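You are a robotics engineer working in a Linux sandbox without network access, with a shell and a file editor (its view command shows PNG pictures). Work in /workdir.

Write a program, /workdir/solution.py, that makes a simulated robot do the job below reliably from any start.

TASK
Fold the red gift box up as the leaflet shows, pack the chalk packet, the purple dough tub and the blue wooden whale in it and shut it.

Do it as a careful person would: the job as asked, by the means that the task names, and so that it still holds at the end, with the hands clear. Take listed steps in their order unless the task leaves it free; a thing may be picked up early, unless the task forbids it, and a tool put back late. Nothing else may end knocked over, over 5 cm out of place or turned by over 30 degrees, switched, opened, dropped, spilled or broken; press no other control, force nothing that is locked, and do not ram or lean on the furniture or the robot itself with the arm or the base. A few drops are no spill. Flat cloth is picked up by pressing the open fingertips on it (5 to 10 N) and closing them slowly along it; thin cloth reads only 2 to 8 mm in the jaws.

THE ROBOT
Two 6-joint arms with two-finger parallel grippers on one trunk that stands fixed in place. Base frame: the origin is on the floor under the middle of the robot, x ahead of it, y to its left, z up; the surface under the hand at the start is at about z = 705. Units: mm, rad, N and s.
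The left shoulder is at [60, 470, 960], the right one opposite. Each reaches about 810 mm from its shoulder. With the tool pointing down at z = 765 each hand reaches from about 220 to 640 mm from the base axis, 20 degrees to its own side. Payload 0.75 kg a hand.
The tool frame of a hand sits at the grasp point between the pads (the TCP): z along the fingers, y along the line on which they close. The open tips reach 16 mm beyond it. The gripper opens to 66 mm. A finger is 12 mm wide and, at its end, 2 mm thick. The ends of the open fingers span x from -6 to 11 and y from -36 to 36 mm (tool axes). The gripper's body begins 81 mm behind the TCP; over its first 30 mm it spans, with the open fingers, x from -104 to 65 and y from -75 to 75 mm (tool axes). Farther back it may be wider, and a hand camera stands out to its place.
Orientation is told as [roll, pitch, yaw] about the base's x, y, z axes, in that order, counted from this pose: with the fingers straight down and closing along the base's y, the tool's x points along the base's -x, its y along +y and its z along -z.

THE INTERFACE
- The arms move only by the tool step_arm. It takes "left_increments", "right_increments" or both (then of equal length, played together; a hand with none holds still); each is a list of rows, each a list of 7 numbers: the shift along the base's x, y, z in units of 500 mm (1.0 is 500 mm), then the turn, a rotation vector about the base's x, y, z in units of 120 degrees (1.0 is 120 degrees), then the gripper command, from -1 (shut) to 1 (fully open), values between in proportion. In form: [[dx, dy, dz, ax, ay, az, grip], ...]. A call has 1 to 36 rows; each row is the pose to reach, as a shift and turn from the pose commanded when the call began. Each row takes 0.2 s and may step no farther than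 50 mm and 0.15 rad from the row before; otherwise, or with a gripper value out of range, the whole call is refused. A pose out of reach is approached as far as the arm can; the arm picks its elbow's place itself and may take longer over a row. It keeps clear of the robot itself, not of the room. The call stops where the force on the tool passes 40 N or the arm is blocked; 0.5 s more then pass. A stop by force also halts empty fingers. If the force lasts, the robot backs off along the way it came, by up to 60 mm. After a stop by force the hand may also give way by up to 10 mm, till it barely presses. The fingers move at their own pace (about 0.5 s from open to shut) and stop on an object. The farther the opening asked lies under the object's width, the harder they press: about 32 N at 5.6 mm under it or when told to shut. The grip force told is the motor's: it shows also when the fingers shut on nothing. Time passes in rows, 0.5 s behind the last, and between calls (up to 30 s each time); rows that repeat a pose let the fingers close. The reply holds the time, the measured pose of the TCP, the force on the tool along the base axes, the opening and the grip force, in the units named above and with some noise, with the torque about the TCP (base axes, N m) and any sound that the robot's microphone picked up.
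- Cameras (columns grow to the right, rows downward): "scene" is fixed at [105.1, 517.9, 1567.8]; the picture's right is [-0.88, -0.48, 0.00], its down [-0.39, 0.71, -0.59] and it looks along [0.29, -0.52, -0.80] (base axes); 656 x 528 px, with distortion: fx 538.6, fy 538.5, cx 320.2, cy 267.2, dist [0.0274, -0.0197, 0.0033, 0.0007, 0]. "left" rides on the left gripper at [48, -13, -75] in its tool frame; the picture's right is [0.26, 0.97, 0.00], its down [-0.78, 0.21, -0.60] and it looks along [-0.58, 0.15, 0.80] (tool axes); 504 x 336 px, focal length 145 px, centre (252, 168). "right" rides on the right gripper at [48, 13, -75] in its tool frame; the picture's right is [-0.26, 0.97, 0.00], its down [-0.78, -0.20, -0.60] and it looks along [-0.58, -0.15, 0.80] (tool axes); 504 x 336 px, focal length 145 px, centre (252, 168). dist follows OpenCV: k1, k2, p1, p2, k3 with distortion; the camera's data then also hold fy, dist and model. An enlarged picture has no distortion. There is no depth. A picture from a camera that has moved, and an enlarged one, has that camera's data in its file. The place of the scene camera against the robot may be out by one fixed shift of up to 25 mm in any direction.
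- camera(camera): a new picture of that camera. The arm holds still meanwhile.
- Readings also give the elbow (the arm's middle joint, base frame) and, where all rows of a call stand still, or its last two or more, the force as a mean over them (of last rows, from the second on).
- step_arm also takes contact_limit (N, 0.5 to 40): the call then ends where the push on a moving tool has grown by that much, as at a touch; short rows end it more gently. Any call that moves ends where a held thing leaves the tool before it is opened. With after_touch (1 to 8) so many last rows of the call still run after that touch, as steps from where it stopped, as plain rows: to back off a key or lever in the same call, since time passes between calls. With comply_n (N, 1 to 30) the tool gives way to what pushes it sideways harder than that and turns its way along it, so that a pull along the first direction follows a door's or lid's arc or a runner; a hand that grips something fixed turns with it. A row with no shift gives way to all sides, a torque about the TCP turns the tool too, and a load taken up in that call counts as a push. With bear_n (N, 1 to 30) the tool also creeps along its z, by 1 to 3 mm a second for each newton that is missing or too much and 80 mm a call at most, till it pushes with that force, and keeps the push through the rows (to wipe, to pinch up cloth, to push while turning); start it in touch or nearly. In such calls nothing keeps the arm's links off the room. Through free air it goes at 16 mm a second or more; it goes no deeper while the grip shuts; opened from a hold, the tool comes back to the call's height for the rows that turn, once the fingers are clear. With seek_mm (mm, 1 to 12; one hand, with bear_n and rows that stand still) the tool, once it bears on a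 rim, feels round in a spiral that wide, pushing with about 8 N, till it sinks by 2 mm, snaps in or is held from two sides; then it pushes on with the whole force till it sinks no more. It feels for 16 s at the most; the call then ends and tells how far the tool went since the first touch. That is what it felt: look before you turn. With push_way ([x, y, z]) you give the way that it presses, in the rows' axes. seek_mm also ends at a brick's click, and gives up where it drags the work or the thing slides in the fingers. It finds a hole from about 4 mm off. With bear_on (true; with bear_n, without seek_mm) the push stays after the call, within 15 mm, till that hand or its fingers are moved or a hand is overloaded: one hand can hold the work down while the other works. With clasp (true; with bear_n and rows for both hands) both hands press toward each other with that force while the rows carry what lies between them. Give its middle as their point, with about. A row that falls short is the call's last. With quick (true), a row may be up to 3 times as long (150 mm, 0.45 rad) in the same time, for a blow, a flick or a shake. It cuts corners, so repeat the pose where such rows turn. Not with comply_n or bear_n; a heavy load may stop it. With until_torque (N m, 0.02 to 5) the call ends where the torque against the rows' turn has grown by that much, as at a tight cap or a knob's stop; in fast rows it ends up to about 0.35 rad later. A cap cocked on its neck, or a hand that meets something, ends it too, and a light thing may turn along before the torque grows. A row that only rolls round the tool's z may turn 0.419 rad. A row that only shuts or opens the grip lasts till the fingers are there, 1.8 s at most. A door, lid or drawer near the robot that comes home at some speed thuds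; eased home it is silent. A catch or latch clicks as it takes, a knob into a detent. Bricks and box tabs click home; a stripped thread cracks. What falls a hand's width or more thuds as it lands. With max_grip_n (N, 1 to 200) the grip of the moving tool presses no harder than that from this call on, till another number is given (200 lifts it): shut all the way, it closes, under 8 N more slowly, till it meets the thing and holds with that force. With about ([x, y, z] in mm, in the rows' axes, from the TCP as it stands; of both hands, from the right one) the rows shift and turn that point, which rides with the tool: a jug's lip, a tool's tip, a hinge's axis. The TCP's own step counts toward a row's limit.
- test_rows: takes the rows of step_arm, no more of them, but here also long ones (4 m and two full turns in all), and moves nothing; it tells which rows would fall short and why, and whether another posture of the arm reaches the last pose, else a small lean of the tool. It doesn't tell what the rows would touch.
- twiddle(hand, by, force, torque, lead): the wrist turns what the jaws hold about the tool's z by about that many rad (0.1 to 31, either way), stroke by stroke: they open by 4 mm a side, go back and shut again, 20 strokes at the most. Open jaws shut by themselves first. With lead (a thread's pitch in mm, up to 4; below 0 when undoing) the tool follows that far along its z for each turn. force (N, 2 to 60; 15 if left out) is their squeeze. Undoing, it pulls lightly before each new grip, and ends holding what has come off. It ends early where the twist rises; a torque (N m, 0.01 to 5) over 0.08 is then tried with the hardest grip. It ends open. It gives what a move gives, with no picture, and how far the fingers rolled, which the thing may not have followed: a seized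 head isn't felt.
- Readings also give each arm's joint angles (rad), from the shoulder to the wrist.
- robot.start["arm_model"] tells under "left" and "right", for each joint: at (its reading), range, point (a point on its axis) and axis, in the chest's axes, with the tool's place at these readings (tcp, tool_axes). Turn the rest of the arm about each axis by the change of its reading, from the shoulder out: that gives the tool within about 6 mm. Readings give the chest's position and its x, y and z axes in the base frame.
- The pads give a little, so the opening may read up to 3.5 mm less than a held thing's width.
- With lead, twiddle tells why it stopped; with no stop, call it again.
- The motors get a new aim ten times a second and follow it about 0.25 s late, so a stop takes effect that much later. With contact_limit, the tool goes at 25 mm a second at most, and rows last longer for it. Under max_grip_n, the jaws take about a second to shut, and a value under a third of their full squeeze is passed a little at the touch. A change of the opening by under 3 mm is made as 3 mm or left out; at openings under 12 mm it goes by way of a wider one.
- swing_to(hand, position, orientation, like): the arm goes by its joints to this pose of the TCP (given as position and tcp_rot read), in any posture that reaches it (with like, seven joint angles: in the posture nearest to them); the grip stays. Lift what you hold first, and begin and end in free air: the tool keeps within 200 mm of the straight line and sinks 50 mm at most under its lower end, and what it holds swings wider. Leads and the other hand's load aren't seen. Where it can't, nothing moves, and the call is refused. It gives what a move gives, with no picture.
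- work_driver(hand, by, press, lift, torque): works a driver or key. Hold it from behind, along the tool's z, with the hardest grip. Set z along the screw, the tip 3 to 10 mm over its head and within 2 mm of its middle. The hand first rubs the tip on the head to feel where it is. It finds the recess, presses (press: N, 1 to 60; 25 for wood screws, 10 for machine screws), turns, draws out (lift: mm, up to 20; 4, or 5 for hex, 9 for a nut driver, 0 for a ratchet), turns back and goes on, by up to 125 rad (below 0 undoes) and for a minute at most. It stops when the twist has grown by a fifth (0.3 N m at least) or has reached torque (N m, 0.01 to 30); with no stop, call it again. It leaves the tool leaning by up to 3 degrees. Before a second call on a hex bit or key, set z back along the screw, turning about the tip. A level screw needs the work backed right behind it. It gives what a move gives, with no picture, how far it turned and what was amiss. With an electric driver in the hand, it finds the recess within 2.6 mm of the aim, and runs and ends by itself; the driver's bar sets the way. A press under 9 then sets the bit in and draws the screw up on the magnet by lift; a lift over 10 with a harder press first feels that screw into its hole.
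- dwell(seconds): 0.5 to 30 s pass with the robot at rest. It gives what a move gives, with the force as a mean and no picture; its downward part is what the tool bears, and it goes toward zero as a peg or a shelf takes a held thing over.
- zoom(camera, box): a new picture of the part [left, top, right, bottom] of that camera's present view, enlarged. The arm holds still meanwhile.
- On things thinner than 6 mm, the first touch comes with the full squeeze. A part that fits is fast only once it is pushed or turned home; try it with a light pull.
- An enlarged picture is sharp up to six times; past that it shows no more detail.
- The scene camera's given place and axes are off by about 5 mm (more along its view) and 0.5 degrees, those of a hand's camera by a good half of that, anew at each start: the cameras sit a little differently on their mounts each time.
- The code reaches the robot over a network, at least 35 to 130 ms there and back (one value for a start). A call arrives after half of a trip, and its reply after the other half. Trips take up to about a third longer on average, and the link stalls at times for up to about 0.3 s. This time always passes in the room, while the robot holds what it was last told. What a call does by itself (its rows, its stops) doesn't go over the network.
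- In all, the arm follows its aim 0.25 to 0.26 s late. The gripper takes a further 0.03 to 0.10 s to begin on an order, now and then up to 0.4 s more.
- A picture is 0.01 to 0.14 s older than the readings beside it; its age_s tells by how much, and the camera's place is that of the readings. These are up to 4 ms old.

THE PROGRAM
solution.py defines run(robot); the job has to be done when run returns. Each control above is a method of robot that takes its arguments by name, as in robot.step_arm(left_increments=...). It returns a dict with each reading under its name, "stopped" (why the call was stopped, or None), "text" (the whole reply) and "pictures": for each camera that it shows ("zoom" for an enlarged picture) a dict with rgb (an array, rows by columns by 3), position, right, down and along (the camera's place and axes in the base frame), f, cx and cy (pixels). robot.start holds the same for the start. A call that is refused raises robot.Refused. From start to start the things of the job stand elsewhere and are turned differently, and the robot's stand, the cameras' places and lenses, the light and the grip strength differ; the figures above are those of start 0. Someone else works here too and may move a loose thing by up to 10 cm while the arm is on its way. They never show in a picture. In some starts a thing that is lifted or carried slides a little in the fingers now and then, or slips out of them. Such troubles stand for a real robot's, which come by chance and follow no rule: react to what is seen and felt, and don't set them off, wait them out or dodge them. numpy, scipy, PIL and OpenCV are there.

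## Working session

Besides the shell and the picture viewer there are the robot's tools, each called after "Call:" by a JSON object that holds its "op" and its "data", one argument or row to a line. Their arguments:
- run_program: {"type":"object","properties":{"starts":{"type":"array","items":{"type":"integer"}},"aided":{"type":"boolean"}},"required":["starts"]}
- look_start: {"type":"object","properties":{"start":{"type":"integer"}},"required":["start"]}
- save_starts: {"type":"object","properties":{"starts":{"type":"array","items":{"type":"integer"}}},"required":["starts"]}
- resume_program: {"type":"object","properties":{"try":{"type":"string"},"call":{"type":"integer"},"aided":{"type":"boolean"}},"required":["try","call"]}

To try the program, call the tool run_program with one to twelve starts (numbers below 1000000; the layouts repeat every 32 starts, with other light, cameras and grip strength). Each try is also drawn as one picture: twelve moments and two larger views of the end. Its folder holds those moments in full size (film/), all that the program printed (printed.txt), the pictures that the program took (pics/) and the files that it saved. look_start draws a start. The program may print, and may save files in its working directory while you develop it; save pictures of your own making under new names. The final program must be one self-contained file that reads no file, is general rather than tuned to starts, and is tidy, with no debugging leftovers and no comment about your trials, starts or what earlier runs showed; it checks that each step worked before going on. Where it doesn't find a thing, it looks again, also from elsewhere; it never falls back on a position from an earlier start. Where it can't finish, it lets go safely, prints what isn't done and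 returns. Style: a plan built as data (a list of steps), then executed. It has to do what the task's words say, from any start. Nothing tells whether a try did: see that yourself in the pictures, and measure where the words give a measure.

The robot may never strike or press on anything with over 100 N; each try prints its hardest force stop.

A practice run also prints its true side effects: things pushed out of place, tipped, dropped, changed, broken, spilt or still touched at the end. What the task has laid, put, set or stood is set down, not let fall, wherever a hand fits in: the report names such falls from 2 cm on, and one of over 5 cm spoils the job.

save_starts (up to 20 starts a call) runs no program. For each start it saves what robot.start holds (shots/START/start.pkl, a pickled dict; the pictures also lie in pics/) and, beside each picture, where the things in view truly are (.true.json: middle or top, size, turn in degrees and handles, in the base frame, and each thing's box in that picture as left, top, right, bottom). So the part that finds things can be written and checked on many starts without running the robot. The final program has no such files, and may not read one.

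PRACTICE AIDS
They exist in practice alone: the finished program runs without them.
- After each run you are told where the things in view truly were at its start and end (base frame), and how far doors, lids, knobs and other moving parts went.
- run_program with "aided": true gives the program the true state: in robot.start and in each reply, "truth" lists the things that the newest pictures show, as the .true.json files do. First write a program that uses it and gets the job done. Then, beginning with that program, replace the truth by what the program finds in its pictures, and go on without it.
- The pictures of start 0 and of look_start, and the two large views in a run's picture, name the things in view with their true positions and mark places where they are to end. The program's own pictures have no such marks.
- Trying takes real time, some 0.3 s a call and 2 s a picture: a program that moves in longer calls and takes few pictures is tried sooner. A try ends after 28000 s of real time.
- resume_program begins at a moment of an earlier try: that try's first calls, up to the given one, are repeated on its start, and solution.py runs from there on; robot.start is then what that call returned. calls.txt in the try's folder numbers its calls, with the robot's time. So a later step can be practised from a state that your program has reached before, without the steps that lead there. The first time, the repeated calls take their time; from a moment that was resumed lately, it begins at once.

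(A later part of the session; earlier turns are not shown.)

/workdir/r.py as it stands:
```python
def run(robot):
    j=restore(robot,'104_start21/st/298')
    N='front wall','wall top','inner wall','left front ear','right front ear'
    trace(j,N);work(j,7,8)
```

```bash
cd /workdir && wc -l src/*.py dev.py r.py && cat src/a_base.py src/b_arm.py
```

```text
   112 src/a_base.py
   311 src/b_arm.py
   135 src/c_box.py
   246 src/d_see.py
   102 src/e_room.py
    81 src/f_fold.py
    61 src/g_eyes.py
   113 src/h_place.py
   318 src/i_skills.py
   141 src/j_pack.py
    75 src/k_shut.py
   285 src/l_job.py
    25 src/m_plan.py
    16 src/y_run.py
   116 dev.py
     4 r.py
  2141 total
import math
import re
from functools import partial
from itertools import product, takewhile

import numpy as np
import cv2
from scipy.ndimage import binary_opening, distance_transform_edt, grey_erosion, map_coordinates, maximum_filter1d
from scipy.optimize import least_squares
from scipy.spatial.transform import Rotation

X, Y, Z = np.eye(3)
DOWN = np.diag([-1.0, 1.0, -1.0])   # tool axes with the fingers straight down
TIP = 16.0                          # fingertips beyond the TCP
OPEN = 66.0                         # widest jaw
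TABLE = 705.0                       # height of the table top


class Failed(Exception):
    """A step could not be done."""


# ---------------------------------------------------------------- geometry

def unit(v):
    v = np.asarray(v, float)
    return v / np.linalg.norm(v)


def rot(axis, angle):
    x, y, z = axis
    k = np.array([[0, -z, y], [z, 0, -x], [-y, x, 0]])
    return np.eye(3) + math.sin(angle) * k + (1 - math.cos(angle)) * k @ k


def turn(axis, degrees):
    return rot(axis, math.radians(degrees))


def exp_rot(v):
    angle = np.linalg.norm(v)
    return np.eye(3) if angle < 1e-12 else rot(np.asarray(v) / angle, angle)


def log_rot(r):
    return Rotation.from_matrix(r).as_rotvec()


def sind(a):
    return np.sin(np.radians(a))


def cosd(a):
    return np.cos(np.radians(a))


def heading(v):
    return math.degrees(math.atan2(v[1], v[0]))


def toward(degrees):
    return np.array([cosd(degrees), sind(degrees), 0.0])


def wrap(degrees):
    return (degrees + 180) % 360 - 180


def tool(yaw, lean_to=0.0, lean=0.0):
    """Tool axes: turned by yaw, with the wrist leaning toward the heading lean_to."""
    return turn((-sind(lean_to), cosd(lean_to), 0), lean) @ turn(Z, yaw) @ DOWN


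def leaned(pose, pivot, change):
    """The pose turned about a point."""
    return (pivot + change @ (pose[0] - pivot), change @ pose[1], *pose[2:])


def shifted(pose, by):
    return (pose[0] + by, *pose[1:])


def raised(pose, by):
    return shifted(pose, by * Z)


def jaws(pose, gap):
    return (*pose[:2], gap)


def fingertips(pose):
    return pose[0] + TIP * pose[1][:, 2]


def between_rows(rows, count):
    """The rows with evenly spaced ones between them."""
    return np.vstack([np.linspace(a, b, count, endpoint=False) for a, b in zip(rows, rows[1:])] + [rows[-1:]])


def project(cam, points):
    d = np.asarray(points, float) - cam['position']
    depth = np.maximum(d @ cam['along'], 1.0)
    x, y = d @ cam['right'] / depth, d @ cam['down'] / depth
    if 'dist' in cam:
        k1, k2, p1, p2, k3 = cam['dist']
        r2 = np.minimum(x * x + y * y, 2)
        g = 1 + k1 * r2 + k2 * r2 ** 2 + k3 * r2 ** 3
        x, y = (x * g + 2 * p1 * x * y + p2 * (r2 + 2 * x * x),
                y * g + p1 * (r2 + 2 * y * y) + 2 * p2 * x * y)
    return np.stack([cam['cx'] + cam['f'] * x, cam['cy'] + cam.get('fy', cam['f']) * y], -1)


# ---------------------------------------------------------------- the arms

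class Arm:
    """Kinematics and friction of one arm. Its angles are: swivel, shoulder, elbow, roll, pitch, roll."""

    # Lag of each joint behind its aim (rad): constant, per load, per side, per side and load.
    FRICTION = np.array([[0, 0, 4, 0], [0, 0, 8, 5], [0, 0, 6, 5], [0, 0, 3, 0], [0, 0, 4, 0], [0, 0, 5, 0]]) / 1000
    FRICTION_SPREAD = np.array([2, 12, 3, 4]) / 1000
    STIFFNESS = np.array([350, 350, 400, 140, 140, 100])     # N m per rad

    def __init__(self, start, name):
        model = start['arm_model'][name]
        shoulder, elbow, wrist = (np.array(model['point'][j]) for j in (1, 3, 5))
        self.shoulder = shoulder + np.round(start['chest position'], -1)
        self.upper, self.fore = np.linalg.norm(elbow - shoulder), np.linalg.norm(wrist - elbow)
        self.hand = np.linalg.norm(model['tcp'] - wrist)
        self.crank = model['at'][3] - math.acos(unit(elbow - shoulder) @ unit(wrist - elbow))
        self.sense = np.sign(model['axis'][0][2])
        self.limits = np.delete(model['range'], 2, 0) + np.array([0, 1, -1, 0, 0, 0])[:, None] * self.crank
        self.offsets = np.zeros(6)      # true joint angles less the read ones
        self.mount = np.zeros(6)        # shift and turn of the hand camera on its mount
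        self.side = np.zeros(6)         # the way each joint last slid, -1 to 1
        self.friction = self.FRICTION.copy()
        self.lags = []

    def chain(self, q):
        """TCP, tool axes, and a point and the axis of every joint."""
        r, p, points, axes = np.eye(3), self.shoulder, [], []
        for axis, angle, length in zip((Z, Y, Y, Z, Y, Z), q, (0, self.upper, self.fore, 0, self.hand, 0)):
            points.append(p)
            axes.append(r @ axis)
            r = r @ rot(axis, angle)
            p = p + length * r[:, 2]
        return p, r, np.array(points), np.array(axes)

    def forward(self, q):
        return self.chain(q)[:2]

    def inverse(self, p, r, near=None):
        d = p - self.hand * r[:, 2] - self.shoulder
        bend = math.acos(np.clip((d @ d - self.upper ** 2 - self.fore ** 2) / (2 * self.upper * self.fore), -1, 1))
        tilt = math.atan2(math.hypot(d[0], d[1]), d[2]) - math.atan2(self.fore * math.sin(bend),
                                                                     self.upper + self.fore * math.cos(bend))
        swivel = math.atan2(d[1], d[0])
        m = (rot(Z, swivel) @ rot(Y, tilt + bend)).T @ r
        q = np.array([swivel, tilt, bend, math.atan2(m[1, 2], m[0, 2]), math.acos(np.clip(m[2, 2], -1, 1)),
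                      math.atan2(m[2, 1], -m[2, 0])])
        if near is not None:
            q += 2 * np.pi * np.round((near - q) / (2 * np.pi))
        return q

    def margins(self, p, r):
        """How far (rad) paths, which run along the last axis, keep from the joint limits and from singular postures."""
        d = p - self.hand * r[..., 2] - self.shoulder
        out = np.hypot(d[..., 0], d[..., 1])
        stretch = (np.sum(d * d, -1) - self.upper ** 2 - self.fore ** 2) / (2 * self.upper * self.fore)
        bend = np.arccos(np.clip(stretch, -1, 1))
        tilt = np.arctan2(out, d[..., 2]) - np.arctan2(self.fore * np.sin(bend), self.upper + self.fore * np.cos(bend))
        swivel = np.arctan2(d[..., 1], d[..., 0])
        angles = np.stack([swivel, tilt + bend], -1)
        m = Rotation.from_euler('ZY', angles.reshape(-1, 2)).inv().as_matrix().reshape(r.shape) @ r
        q = np.stack([swivel, tilt, bend, np.unwrap(np.arctan2(m[..., 1, 2], m[..., 0, 2])),
                      np.arccos(np.clip(m[..., 2, 2], -1, 1)), np.unwrap(np.arctan2(m[..., 2, 1], -m[..., 2, 0]))], -1)
        q -= self.offsets
        return np.min([(q - self.limits[:, 0]).min(-1), (self.limits[:, 1] - q).min(-1), 2 * (q[..., 4] - 0.1),
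                       q[..., 2] - 0.2 - np.maximum(stretch - 1, 0), (out - 130) / 300], 0).min(-1)

    def margin(self, poses):
        return float(self.margins(np.array([pose[0] for pose in poses]), np.array([pose[1] for pose in poses])))

    def pulled_in(self, pose):
        """The pose, moved level toward the shoulder if the arm would have to stretch for it."""
        d = pose[0] - self.hand * pose[1][:, 2] - self.shoulder
        excess = math.hypot(d[0], d[1]) - math.sqrt(max(0, (self.upper + self.fore - 12) ** 2 - d[2] ** 2))
        return shifted(pose, -max(0, excess) * toward(heading(d)))

    def robot_angles(self, q):
        s = self.sense
        return [float(v) for v in (s * q[0], q[1] - self.crank, 0, q[2] + self.crank, s * q[3], q[4], s * q[5])]

    def friction_terms(self, q, side):
        p, r, points, axes = self.chain(q)
        masses = [((points[1] + points[2]) / 2, 1), ((points[2] + points[4]) / 2, 3),
                  (p - 120 * r[:, 2] - 10 * r[:, 0], 5)]
        load = 0.0012 * sum(np.sum(axes * np.cross(c - points, -Z), 1) * (np.arange(6) <= last) for c, last in masses)
        return np.stack([np.ones(6), load, side, side * np.abs(load)], 1)

    def lag(self, q, side):
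        return np.sum(self.friction_terms(q, side) * self.friction, 1)

    def give(self, q, force):
        """How far the joints give when the fingertips exert this force."""
        p, r, points, axes = self.chain(q)
        return np.cross(axes, p + TIP * r[:, 2] - points) @ force / 1000 / self.STIFFNESS

    def learn(self, q, side, lag, slid):
        """Refit the friction to the lags seen after free moves, the latest counting most."""
        self.lags = self.lags[-59:] + [(self.friction_terms(q, side), lag, slid)]
        terms, lags, used = (np.array(v) for v in zip(*self.lags))
        weights = used * 0.93 ** np.arange(len(lags))[::-1, None] / 0.0015 ** 2
        for j in range(6):
            f, w = terms[:, j], weights[:, j]
            self.friction[j] = self.FRICTION[j] + np.linalg.solve(
                f.T @ (f * w[:, None]) + np.diag(self.FRICTION_SPREAD ** -2),
                f.T @ (w * (lags[:, j] - f @ self.FRICTION[j])))

    def camera(self, picture, offsets=None, mount=None, angles=None):
        """The picture with its camera where it truly was, or where it is at other joint angles."""
        offsets = self.offsets if offsets is None else offsets
        mount = self.mount if mount is None else mount
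        p, r = self.forward(picture['angles'])
        true_p, true_r = self.forward((picture['angles'] if angles is None else angles) + offsets)
        m = true_r @ exp_rot(mount[3:]) @ r.T
        return dict(picture, position=true_p + true_r @ (r.T @ (picture['position'] - p) + mount[:3]),
                    **{k: m @ picture[k] for k in ('right', 'down', 'along')})


class Hand:
    """Moves one hand through poses (TCP, tool axes, jaw gap) given as they truly are."""

    def __init__(self, session, name):
        self.session, self.name = session, name
        self.arm = Arm(session.last, name)
        self.aim = self.read()          # the pose that the robot has been told
        self.exact = False              # whether that is known rather than reckoned
        self.goal = (*self.read(), self.gap)
        self.lens = dict(session.last['pictures'][name], angles=self.angles())

    def reading(self, key):
        return self.session.last[f'{self.name}_{key}']

    @property
    def gap(self):
        return self.reading('finger_gap')

    @property
    def squeeze(self):
        return self.reading('gripper_force')

    def read(self):
        return np.array(self.reading('position')), Rotation.from_euler('xyz', self.reading('tcp_rot')).as_matrix() @ DOWN

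    def angles(self):
        near = np.delete(self.reading('joint angles'), 2) * [self.arm.sense, 1, 1, self.arm.sense, 1, self.arm.sense]
        return self.arm.inverse(*self.read(), near)

    def pose(self):
        return self.arm.forward(self.angles() + self.arm.offsets)

    def picture(self, of=None):
        """A picture from this hand, enlarged round some points if they are given."""
        self.session.call('dwell', seconds=0.5)
        if of is None:
            shot = self.session.call('camera', camera=self.name)['pictures'][self.name]
        else:
            size = np.array(self.lens['rgb'].shape[1::-1])
            pixels = np.clip(project(self.arm.camera(self.lens, angles=self.angles()), of), 0, size)
            half = size * np.clip((np.ptp(pixels, axis=0) / size).max(), 1 / 6, 0.98) / 2
            middle = np.clip((pixels.min(0) + pixels.max(0)) / 2, half, size - half)
            frame = np.r_[middle - half, middle + half].round().astype(int).tolist()
            shot = self.session.call('zoom', camera=self.name, box=frame)['pictures']['zoom']
        return dict(shot, angles=self.angles(), gap=self.gap, red=redness(shot['rgb']),
                    hidden=behind_fingers(shot, self.read(), self.gap))

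    def view(self, of=None):
        return self.arm.camera(self.picture(of))

    def swing(self, pose):
        """Go by the joints through free air. This also makes the aim known exactly."""
        q = self.arm.inverse(*pose[:2]) - self.arm.offsets
        before = self.angles()
        self.aim, self.exact = self.arm.forward(q), True
        self.session.call('swing_to', hand=self.name, position=self.aim[0].tolist(), like=self.arm.robot_angles(q),
                          orientation=Rotation.from_matrix(self.aim[1] @ DOWN).as_euler('xyz').tolist())
        self.arm.side = np.clip(self.arm.side + (self.angles() - before) / 0.001, -1, 1)
        self.goal = (*self.pose(), self.goal[2])

    def path(self, waypoints, step=30.0, swivel=0.09):
        """Poses along straight lines through the waypoints; None keeps that part of the pose."""
        (p, r, g), poses = self.goal, []
        for waypoint in waypoints:
            p2, r2, g2 = (old if new is None else new for old, new in zip((p, r, g), (*waypoint, None, None)))
            v = log_rot(r2 @ r.T)
            n = max(1, math.ceil(np.linalg.norm(p2 - p) / step), math.ceil(np.linalg.norm(v) / swivel))
            poses += [(p + (p2 - p) * t, exp_rot(v * t) @ r, g + (g2 - g) * t) for t in np.arange(1, n + 1) / n]
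            p, r, g = np.asarray(p2, float), r2, g2
        return poses

    def rows(self, poses, pushes):
        """For each pose, joint aims that lead it by the joints' lag and give, in steps that the robot takes."""
        arm, rows = self.arm, []
        q, side, told = self.angles() + arm.offsets, arm.side, arm.inverse(*self.aim, self.angles())
        for index, (pose, push) in enumerate(zip(poses, pushes)):
            new = arm.inverse(*pose[:2], q)
            side = np.clip(side + (new - q) / 0.001, -1, 1)
            aim = new - arm.offsets + arm.lag(new, side) + arm.give(new, -push * Z)
            (p, r), (p2, r2) = arm.forward(told), arm.forward(aim)
            n = math.ceil(max(1, np.linalg.norm(p2 - p) / 45, np.linalg.norm(log_rot(r2 @ r.T)) / 0.135,
                              np.abs(aim - told).max() / 0.2))
            rows += [dict(index=index, goal=pose, angles=told + (aim - told) * k / n, side=side,
                          slid=np.abs(new - q) > 0.004) for k in range(1, n + 1)]
            q, told = new, aim
        return rows

    def increment(self, row):
        (p0, r0), (p, r) = self.aim, self.arm.forward(row['angles'])
        return [*((p - p0) / 500).tolist(), *(log_rot(r @ r0.T) / math.radians(120)).tolist(),
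                float(np.clip(2 * row['goal'][2] / OPEN - 1, -1, 1))]

    def arrive(self, row):
        self.aim, self.goal, self.arm.side = self.arm.forward(row['angles']), row['goal'], row['side']

    def halt(self, before, gap, why):
        """Take note of where a stop has left the hand."""
        self.arm.side = np.clip(self.arm.side + (self.angles() - before) / 0.001, -1, 1)
        self.goal, self.exact = (*self.pose(), gap), False
        self.aim = self.arm.forward(self.angles() + self.arm.lag(self.angles(), self.arm.side) * ('measured one' not in why))

    def reckon(self, push=0.0):
        """Reckon the aim afresh from where the hand rests, pressing down with push (N)."""
        q, arm = self.angles(), self.arm
        self.goal, self.exact = (*self.pose(), self.goal[2]), False
        self.aim = arm.forward(q + arm.lag(q, arm.side) + arm.give(q, -push * Z))

    def play(self, poses, push=0.0, free=False, carrying=False, **options):
        """Run through the poses, pressing down with push (N). Returns why the robot stopped early, or None."""
        pushes = np.broadcast_to(push, len(poses))
        rows = self.rows(poses, pushes)
        while rows:
            increments = list(takewhile(lambda v: np.linalg.norm(v[3:6]) < 1, map(self.increment, rows[:36])))
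            last, before = rows[len(increments) - 1], self.angles()
            stopped = self.session.call('step_arm', **{f'{self.name}_increments': increments}, **options)['stopped']
            if stopped:
                at = re.search(r'row (\d+)', stopped)
                last = rows[min(int(at[1]), len(increments)) - 1] if at else last
                self.halt(before, last['goal'][2], stopped)
                if carrying or 'left the tool' not in stopped:
                    return stopped
                rest = last['index'] + 1        # card that slides out of the jaws is no reason to stop
                return self.play(poses[rest:], pushes[rest:], **options)
            self.arrive(last)
            rows = rows[len(increments):]
            self.exact &= 'bear_n' not in options
            if free and self.exact:
                self.arm.learn(self.angles(), last['side'], last['angles'] - self.angles(), last['slid'])
        return None

    def move(self, *waypoints, step=30.0, swivel=0.09, **options):
        return self.play(self.path(waypoints, step, swivel), **options)

    def fly(self, *waypoints, within=None):
        """Move through free air, easing in; with a tolerance, trim what error is left."""
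        poses = [self.goal] + self.path(waypoints)
        (p, r, _), (p2, r2, g) = poses[-2:]
        v = log_rot(r2 @ r.T)
        stopped = self.play(poses[1:-1] + [(p + (p2 - p) * t, exp_rot(v * t) @ r, g) for t in (0.6, 0.85, 1)], free=True)
        for _ in range(4):
            if stopped or within is None or np.linalg.norm(self.pose()[0] - p2) < within:
                break
            stopped = self.trim()
        return stopped

    def trim(self):
        """Shift the aim by what the hand has missed its goal by."""
        arm = self.arm
        wanted = arm.inverse(*self.goal[:2], self.angles()) - arm.offsets
        row = dict(goal=self.goal, angles=wanted + arm.lag(wanted, arm.side), side=arm.side)
        self.reckon()
        stopped = self.session.call('step_arm', **{f'{self.name}_increments': [self.increment(row)] * 2})['stopped']
        self.arrive(row)
        return stopped

    def touch(self, depth, force=5):
        """Sink slowly by up to depth. True if the hand met something."""
        return self.move((self.goal[0] - depth * Z,), step=0.7, contact_limit=force) is not None


def play_together(tracks, **options):
    """Run both hands through their poses, which lie close together, in step. Returns why they stopped early, or None."""
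    session = next(iter(tracks)).session
    rows = {hand: hand.rows(poses, np.zeros(len(poses))) for hand, poses in tracks.items()}
    count = max(map(len, rows.values()))
    for first in range(0, count, 36):
        part = {hand: (own + own[-1:] * count)[first:min(count, first + 36)] for hand, own in rows.items()}
        before = {hand: hand.angles() for hand in tracks}
        stopped = session.call('step_arm', **{f'{hand.name}_increments': [hand.increment(row) for row in own]
                                              for hand, own in part.items()}, **options)['stopped']
        for hand, own in part.items():
            hand.halt(before[hand], own[-1]['goal'][2], stopped) if stopped else hand.arrive(own[-1])
        if stopped:
            return stopped
    return None


class Session:
    """The robot with its latest readings."""

    def __init__(self, robot):
        self.robot, self.last, self.clicks = robot, robot.start, 0

    def call(self, name, **arguments):
        try:
            reply = getattr(self.robot, name)(**arguments)
        except self.robot.Refused as why:
            raise Failed(f'the robot refused a move ({why})') from why
        if 'left_position' in reply:
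            self.last = reply
        self.clicks += sum(line.count('click') for line in reply['text'].splitlines() if line.startswith('heard'))
        return reply
```

```bash
cd /workdir && cat src/c_box.py src/d_see.py
```

```text
# ---------------------------------------------------------------- the box

CARD = 3.0      # thickness


def box_panels():
    """name: (parent, a point of its crease, direction away from the crease, outline), on the flat blank.

    The origin is the middle of the floor and y points toward the lid."""
    def both(half):
        return half + [(-x, y) for x, y in half[::-1]]

    panels = {
        'floor': (None, (0, 0), (1, 0), both([(91.5, -76.6), (91.5, 76.6)])),
        'front wall': ('floor', (0, -76.6), (0, -1), both([(93.5, -127.7), (93.5, -76.6)])),
        'wall top': ('front wall', (0, -127.7), (0, -1), both([(89, -134.5), (89, -127.7)])),
        'inner wall': ('wall top', (0, -134.5), (0, -1),
                       both([(33, -185), (35, -188), (65, -188), (67, -185), (86, -185), (89, -134.5)])),
        'back wall': ('floor', (0, 76.6), (0, 1), both([(93.5, 76.6), (93.5, 127.6)])),
        'lid': ('back wall', (0, 127.6), (0, 1), both([(87.2, 127.6), (87.2, 270.7)])),
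        'lid flap': ('lid', (0, 270.7), (0, 1), both([(82, 270.7), (70.5, 314)])),
    }
    for side, s in (('right', 1), ('left', -1)):
        def placed(outline, t=1):
            return [(s * x, t * y) for x, y in outline][::s * t]

        panels[f'{side} side'] = ('floor', (91.5 * s, 0), (s, 0),
                                  placed([(91.5, -73.2), (143, -73.2), (143, 73.2), (91.5, 73.2)]))
        for end, t in (('front', -1), ('back', 1)):
            panels[f'{side} {end} ear'] = (f'{side} side', (118 * s, 73.2 * t), (0, t),
                                           placed([(95, 73.2), (141, 73.2), (141, 113.5), (131, 133), (95, 133)], t))
        panels[f'{side} lid wing'] = ('lid', (87.2 * s, 212), (s, 0),
                                      placed([(87.2, 135), (100, 142), (112, 153), (130, 182), (130, 248), (87.2, 264)]))
    return {name: (parent, np.array([*at, CARD / 2]), np.array([*out, 0.0]), np.array(outline, float))
            for name, (parent, at, out, outline) in panels.items()}


PANELS = box_panels()
HULLS = {name: cv2.convexHull(panel[3].astype('f4'))[:, 0].astype(float) for name, panel in PANELS.items()}


def offspring(name):
    """A panel and all that hang on it."""
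    return [name] + [n for child, panel in PANELS.items() if panel[0] == name for n in offspring(child)]


class Box:
    """Where the box stands and how far each crease is bent (degrees)."""

    def __init__(self, origin, axes, bends=None):
        self.origin, self.axes = np.array(origin, float), axes
        self.bends = dict.fromkeys(PANELS, 0.0) | (bends or {})

    def frames(self):
        """For each panel, the turn and shift that take it from the flat blank to the room."""
        frames = {None: (self.axes, self.origin)}
        for name, (parent, at, out, _) in PANELS.items():
            r, t = frames[parent]
            bend = turn((out[1], -out[0], 0), self.bends[name])
            frames[name] = (r @ bend, t + r @ (at - bend @ at))
        return frames

    @property
    def yaw(self):
        return heading(self.axes[:, 0])

    def placed(self, x, y, yaw):
        return Box((x, y, TABLE), turn(Z, yaw), self.bends)

    def bent(self, bends):
        return Box(self.origin, self.axes, self.bends | bends)

    def corners(self, names=PANELS):
        """The corners of each of these panels."""
        frames = self.frames()
        return [np.c_[HULLS[name], np.full(len(HULLS[name]), CARD / 2)] @ frames[name][0].T + frames[name][1]
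                for name in names]

    @property
    def top(self):
        return np.vstack(self.corners())[:, 2].max()

    def distance(self, points, but=()):
        """How far the points are from the nearest card, but for some panels."""
        nearest, frames = np.inf, self.frames()
        for name in PANELS.keys() - but:
            (r, t), hull = frames[name], HULLS[name]
            flat = (points - t) @ r
            beside = np.linalg.norm(flat[..., :2] - np.clip(flat[..., :2], hull.min(0), hull.max(0)), axis=-1)
            nearest = np.minimum(nearest, np.hypot(beside, flat[..., 2] - CARD / 2))
        return nearest

    def at(self, x, y, z=0.0):
        return self.origin + self.axes @ (x, y, z)

    def local(self, points):
        return (points - self.origin) @ self.axes

    def holds(self, point):
        return (np.abs(self.local(point)[:2]) < (90, 75)).all()

    def section(self, name, flip=1, along=0.0):
        """The plane across a crease whose parent panel lies flat."""
        _, at, out, _ = PANELS[name]
        return Section(self.at(*at[:2]) + along * self.axes @ np.cross(Z, out), self.axes @ out, self.axes[:, 2], flip)


class Section:
    """A plane across a crease: e points outward from the crease, h up from the table.

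    The jaws close in this plane; roll lifts the outer finger above the inner one."""

    def __init__(self, origin, out, up, flip):
        self.origin, self.out, self.up, self.flip = origin, out, up, flip

    def point(self, e, h):
        return self.origin + e * self.out + h * self.up

    def pose(self, e, h, roll, gap, finger=-1):
        """The pose with the tip of the inner finger (-1), the outer one (1) or their middle (0) at (e, h)."""
        across = self.out * cosd(roll) + self.up * sind(roll)
        z = self.out * sind(roll) - self.up * cosd(roll)
        y = across * self.flip
        return self.point(e, h) - finger * across * gap / 2 - TIP * z, np.stack([np.cross(y, z), y, z], 1), gap

    def local(self, p):
        return np.array([(p - self.origin) @ self.out, (p - self.origin) @ self.up])

    def inner_tip(self, hand):
        """Where the inner finger of a hand has got to: e, h and the roll."""
        p, r = hand.pose()
        across = self.flip * r[:, 1]
        return *self.local(fingertips((p, r)) - across * hand.gap / 2), math.degrees(math.asin(across @ self.up))


# ---------------------------------------------------------------- seeing the fingers and the box

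def profiles(image, centres, normals, reach):
    """The image sampled every quarter pixel along a short line through each centre."""
    steps = np.arange(-reach, reach + 0.01, 0.25)
    q = centres[:, None] + normals[:, None] * steps[:, None] - 0.5
    return steps, map_coordinates(image, [q[..., 1], q[..., 0]], order=1, cval=np.nan)


def step_place(values, first, width):
    """Where, in samples from first, a profile makes its step within the given width."""
    part = np.take_along_axis(values, np.clip(first[:, None] + np.arange(width + 1), 0, values.shape[1] - 1), 1)
    share = (part[:, -1:] - part) / (part[:, -1:] - part[:, :1] + 1e-6)
    return np.clip(share, -0.2, 1.2).sum(1) - 0.5


def image_normals(cam, points, tangents, outward):
    p = project(cam, points)
    t = project(cam, points + tangents) - p
    n = np.c_[t[:, 1], -t[:, 0]] / (np.linalg.norm(t, axis=1)[:, None] + 1e-9)
    return p, n * np.sign(np.sum(n * (project(cam, points + outward) - p), 1))[:, None]


# Outline edges of an open finger (tool axes, y from its pad): from, to, outward, points.
FINGER_EDGES = [((-4.1, 0.7, 8), (-19.9, 4.9, -37), (-1, 0, 0), 14),
                ((8.7, 3.8, 13), (14.4, 14.9, -14), (0, 1, 0), 14),
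                ((0, 0, 15.9), (5, 0, 15.9), (0, 0, 1), 5)]
FINGER_HULL = np.array([(-7, -2, 18), (11, -2, 18), (11, 6, 18), (18, 45, -30), (29, 70, -62), (-40, 60, -70), (-40, 5, -80)])


def find_mount(arm, pictures):
    """How the hand camera sits on its mount, from where it sees its own open fingers in all these pictures."""
    spread = np.r_[2.5, 2.5, 2.5, np.radians([0.25] * 3)]
    grey = np.mean([picture['rgb'].max(2) for picture in pictures], 0) + 10
    tcp, r = arm.forward(pictures[0]['angles'])
    edges = [(np.linspace(a, b, n) + Y * pictures[0]['gap'] / 2, np.tile(unit(np.subtract(b, a)), (n, 1)),
              np.tile(out, (n, 1))) for a, b, out, n in FINGER_EDGES]
    points, tangents, outward = (np.vstack([v * (1, s, 1) for v in part for s in (1, -1)]) @ r.T for part in zip(*edges))
    points, x = points + tcp, np.zeros(6)

    def camera(x):
        return arm.camera(pictures[0], np.zeros(6), x * spread)

    for reach in (12, 8, 6, 4, 3, 3):
        p, n = image_normals(camera(x), points, tangents, outward)
        steps, v = profiles(grey, p, n, reach + 1)
        rise = np.nan_to_num(np.log(v[:, 8:] / v[:, :-8]))
        k = rise.argmax(1)
        found = p + n * np.clip(np.nan_to_num(steps[k] + (step_place(v, k - 3, 14) - 3) / 4), -reach, reach)[:, None]
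        n = n * (rise.max(1) > 0.15)[:, None]
        x = least_squares(lambda x: np.r_[np.sum((project(camera(x), points) - found) * n, 1), 0.4 * x], x,
                          loss='cauchy', f_scale=max(0.4, reach / 6), max_nfev=8).x
    return x * spread


def outline_samples():
    """For each panel: points along its outline, their tangents and outward normals, and whether the card is cut there."""
    samples = {}
    for name, (_, _, _, outline) in PANELS.items():
        rows = []
        for a, b in zip(outline, np.roll(outline, -1, 0)):
            length, t = np.linalg.norm(b - a), unit(b - a)
            if length > 20:
                rows += [[*(a + s * t), 0, *t, 0, t[1], -t[0], 0] for s in np.linspace(3, length - 3, int(length / 4))]
        points, tangents, normals = np.array(rows).reshape(-1, 3, 3).transpose(1, 0, 2)
        creases = [(at, out) for other, (parent, at, out, _) in PANELS.items() if name in (other, parent) and parent]
        cut = np.min([np.abs((points - at) @ out) for at, out in creases], 0) > 1
        samples[name] = points, tangents, normals, cut
    return samples


SAMPLES = outline_samples()


def first_card(frames, eye, points):
    """How far along each ray from the eye the card is first met (1 is at the point), or infinity."""
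    nearest = np.full(len(points), np.inf)
    for name, hull in HULLS.items():
        r, t = frames[name]
        start, ray = (eye - t) @ r, (points - eye) @ r
        far = (CARD / 2 - start[2]) / (ray[:, 2] + 1e-9)
        offset = (start[:2] + far[:, None] * ray[:, :2])[:, None] - hull
        edge = np.roll(hull, -1, 0) - hull
        inside = (edge[:, 0] * offset[..., 1] - edge[:, 1] * offset[..., 0] >= 0).all(1)
        nearest = np.where(inside & (far > 0), np.minimum(nearest, far), nearest)
    return nearest


def visible_edges(box, cam, names=PANELS):
    """Edges of the box that show: its outline against the surroundings, and brown cut edges in front of red card.

    Gives their places, panels, pixels and outward normals there, and which of them are such brown bands."""
    frames, eye, parts = box.frames(), cam['position'], []
    for name in names:
        (flat, tangents, normals, cut), (r, t) = SAMPLES[name], frames[name]
        view = (eye - t) @ r - flat
        facing = np.sum(view * normals, 1) / np.linalg.norm(view, axis=1)
        upper = ((facing > 0) != (view[:, 2] > CARD / 2))[:, None]
        parts.append(((flat + CARD * upper * Z) @ r.T + t, (flat + CARD / 2 * Z) @ r.T + t, tangents @ r.T,
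                      (normals + (2 * upper - 1) * Z) @ r.T, cut * facing, np.full(len(flat), name)))
    points, middles, tangents, outward, showing, panel = (np.concatenate(v) for v in zip(*parts))
    aside = np.cross(points - eye, tangents)
    aside *= (np.sign(np.sum(aside * outward, 1)) / (np.linalg.norm(aside, axis=1) + 1e-9))[:, None]
    depth = (points - eye) @ cam['along']
    pixel = aside * (depth / cam['f'])[:, None]
    near, far = (first_card(frames, eye, points + k * pixel) for k in (1, 4))
    band = (showing > 0.5) & np.isfinite(near + far) & (first_card(frames, eye, middles) > 0.985)
    points = points + (middles - points) * np.select([band, showing > 0], [1, 2])[:, None]      # red ends where a cut edge begins
    p, n = image_normals(cam, points, tangents, aside)
    keep = (depth > 25) & (p > 4).all(1) & (p < np.array(cam['rgb'].shape[1::-1]) - 4).all(1)
    keep &= band | np.isinf(near) & np.isinf(far)
    keep[keep] = ~cam['hidden'][p[keep, 1].astype(int), p[keep, 0].astype(int)]
    return points[keep], panel[keep], p[keep], n[keep], band[keep]


def redness(rgb):
    r, g, b = (rgb[..., c].astype('f4') for c in range(3))
    return (r - np.maximum(g, b)) / (r + g + 12)


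def behind_fingers(cam, pose, gap):
    """The parts of a hand's picture that its fingers hide."""
    hidden = np.zeros(cam['rgb'].shape[:2], 'u1')
    for side in (1, -1):
        pixels = project(cam, pose[0] + (FINGER_HULL + Y * gap / 2) * (1, side, 1) @ pose[1].T)
        cv2.fillConvexPoly(hidden, cv2.convexHull(pixels.astype('i4')), 1)
    return hidden > 0


def card_edges(cam, p, n, band, reach):
    """Along each normal, how far off the red card ends, or a band crosses it; else nan.

    The step in brightness is the sharper one. Against shadow there is only the step in colour."""
    steps, green = profiles(cam['rgb'][..., 1].astype('f4') + 6, p, n, min(40, math.ceil(reach.max())) + 5)
    red = profiles(cam['red'], p, n, steps[-1])[1]
    inner = np.fmax(red[:, :-40], red[:, 12:-28])
    ends = (inner > 0.22) * (red[:, 30:-10] < 0.5 * inner)
    rise, fade = np.log(green[:, 24:-16] / green[:, 16:-24]) * ends, 1.5 * (red[:, 14:-26] - red[:, 26:-14]) * ends
    flank = np.fmin(red[:, 5:-35], red[:, 35:-5])
    dip = 2.5 * (flank - (red[:, 16:-24] + red[:, 20:-20] + red[:, 24:-16]) / 3) * (flank > 0.18)
    off, places = steps[20:-20] / reach[:, None], np.full(len(p), np.nan)
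    for cue, wanted, values in ((fade, ~band, red), (rise, ~band, green), (dip, band, None)):
        strength = np.nan_to_num(cue) * (np.abs(off) <= 1)
        k = (strength * (1 - 0.4 * off ** 2)).argmax(1)
        place = steps[k + 20] if values is None else steps[k + 14] + step_place(values, k + 14, 12) / 4
        places = np.where(wanted & (strength[np.arange(len(k)), k] > 0.2), place, places)
    return places


def fit_box(box, cam, pose_spread, bend_spread):
    """The box that best matches the picture, given how far its pose (mm, degrees) and bends may be off.

    Also gives the covariance of all these, and the share of the edges that was found."""
    loose, spread = list(bend_spread), np.r_[pose_spread, list(bend_spread.values())]
    x, doubt = np.zeros(len(spread)), np.eye(len(spread))

    def state():
        v = x * spread
        return Box(box.origin + v[:3], exp_rot(np.radians(v[3:6])) @ box.axes,
                   box.bends | {name: box.bends[name] + d for name, d in zip(loose, v[6:])})

    for slack in (1, 1, 0.7, 0.5, 0.3, 0.15, 0.08, 0.04, 0.02, 0.02):
        now = state()
        frames, (points, panel, p, n, band) = now.frames(), visible_edges(now, cam)
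        if len(p) < 20:
            return box, doubt, 0.0
        pull = np.stack([np.sum((project(cam, points + 0.1 * axis) - p) * n, 1) * 10 for axis in (X, Y, Z)], 1)
        columns = [pull, np.radians(np.cross(points - now.origin, pull))]
        for name in loose:
            (r, t), (_, at, out, _) = frames[name], PANELS[name]
            columns.append(np.radians(np.cross(points - r @ at - t, pull) @ r @ np.cross(out, Z))
                           * np.isin(panel, offspring(name)))
        slope = np.column_stack(columns) * spread
        reach = 2 + 2.5 * np.sqrt(np.sum((slope @ doubt) * slope, 1) + slack ** 2 * np.sum(slope ** 2, 1))
        off = card_edges(cam, p, n, band, reach)
        seen, change = np.isfinite(off), np.zeros(len(x))
        slope, off, scale = slope[seen], off[seen], np.clip(reach[seen], 0, 40) / 4 + band[seen] / 2
        for _ in range(4):
            weight = 0.25 / (scale ** 2 + (off - slope @ change) ** 2)
            doubt = np.linalg.inv(slope.T @ (slope * weight[:, None]) + np.eye(len(x)))
            change = doubt @ (slope.T @ (off * weight) - x)
        x += change
    near = np.maximum(2, 3 * np.linalg.norm(pull, axis=1))
    return state(), doubt * np.outer(spread, spread), np.mean(np.isfinite(card_edges(cam, p, n, band, near)))


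def scan_bend(box, cam, name, spread):
    """The bend of one crease at which most edges of the card beyond it are found."""
    def support(bend):
        _, _, p, n, band = visible_edges(box.bent({name: bend}), cam, offspring(name))
        off = card_edges(cam, p, n, band, np.full(len(p), 4.0)) if len(p) else np.zeros(0)
        return np.nansum(np.exp(-off ** 2 / 8)) - 0.3 * len(p) - ((bend - box.bends[name]) / spread) ** 2

    return max(np.arange(max(-20, box.bends[name] - 3 * spread), min(135, box.bends[name] + 3 * spread), 3), key=support)


def level_grid(centre, span, step):
    """Points on the level of centre, with rows along x and columns along y."""
    steps = np.arange(-round(span / step), round(span / step) + 1) * step
    return centre + steps[:, None, None] * X + steps[None, :, None] * Y


def top_view(cam, image, centre, span, step):
    """The picture laid out on a level grid; 0 where it shows nothing."""
    points = level_grid(centre, span, step)
    pixels = np.where(((points - cam['position']) @ cam['along'] > 20)[..., None], project(cam, points) - 0.5, -9)
    return cv2.remap(image.astype('f4'), pixels.astype('f4'), None, cv2.INTER_LINEAR)


def locate(cam, score, solids, centre, reach, yaws, step, rim=0.0, allowed=None):
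    """Where, within reach of centre, a thing made of convex solids covers the most score, with little of it in a rim round it.

    Gives its place, its yaw and the mean score under it."""
    eye, best = cam['position'], (-np.inf,)

    def shadows(yaw):
        points = [solid @ turn(Z, yaw).T + centre for solid in solids]
        return [(eye + (p - eye) * ((eye[2] - centre[2]) / (eye[2] - p[:, 2:])) - centre)[:, 1::-1] / step for p in points]

    outlines = [shadows(yaw) for yaw in yaws]
    half, rim = math.ceil(max(np.abs(np.vstack(o)).max() for o in outlines) + rim / step), round(rim / step)
    view, places = top_view(cam, score, centre, (half + round(reach / step)) * step, step), level_grid(centre, reach, step)
    barred = np.zeros(places.shape[:2], bool) if allowed is None else ~allowed(places)
    for yaw, polygons in zip(yaws, outlines):
        mask = np.zeros((2 * half + 1,) * 2, 'u1')
        for polygon in polygons:
            cv2.fillConvexPoly(mask, cv2.convexHull(((polygon + half) * 16).round().astype('i4')), 1, shift=4)
        sums = cv2.matchTemplate(view, mask.astype('f4'), cv2.TM_CCORR)
        if rim:
            ring = cv2.dilate(mask, cv2.getStructuringElement(cv2.MORPH_ELLIPSE, (2 * rim + 1,) * 2)) - mask
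            sums -= cv2.matchTemplate(np.maximum(view, 0), ring.astype('f4'), cv2.TM_CCORR)
        sums[barred] = -mask.size
        at = np.unravel_index(sums.argmax(), sums.shape)
        best = max(best, (sums[at], at, yaw, sums[at] / mask.sum()))
    return places[best[1]], *best[2:]


def locate_box(box, cam, reach, yaws):
    """The box moved to where the picture is red, and how much of it is red there. What the fingers hide doesn't count."""
    score = np.where(cam['red'] > 0.2, 1.0, -1.0 * ~cam['hidden'])
    solids = [corners - TABLE * Z for corners in box.placed(0, 0, 0).corners()]
    place, yaw, _ = locate(cam, score, solids, box.origin, reach, yaws, 4)
    place, yaw, cover = locate(cam, score, solids, place, 20, yaw + np.arange(-4, 5), 2)
    return box.placed(*place[:2], yaw), cover
```

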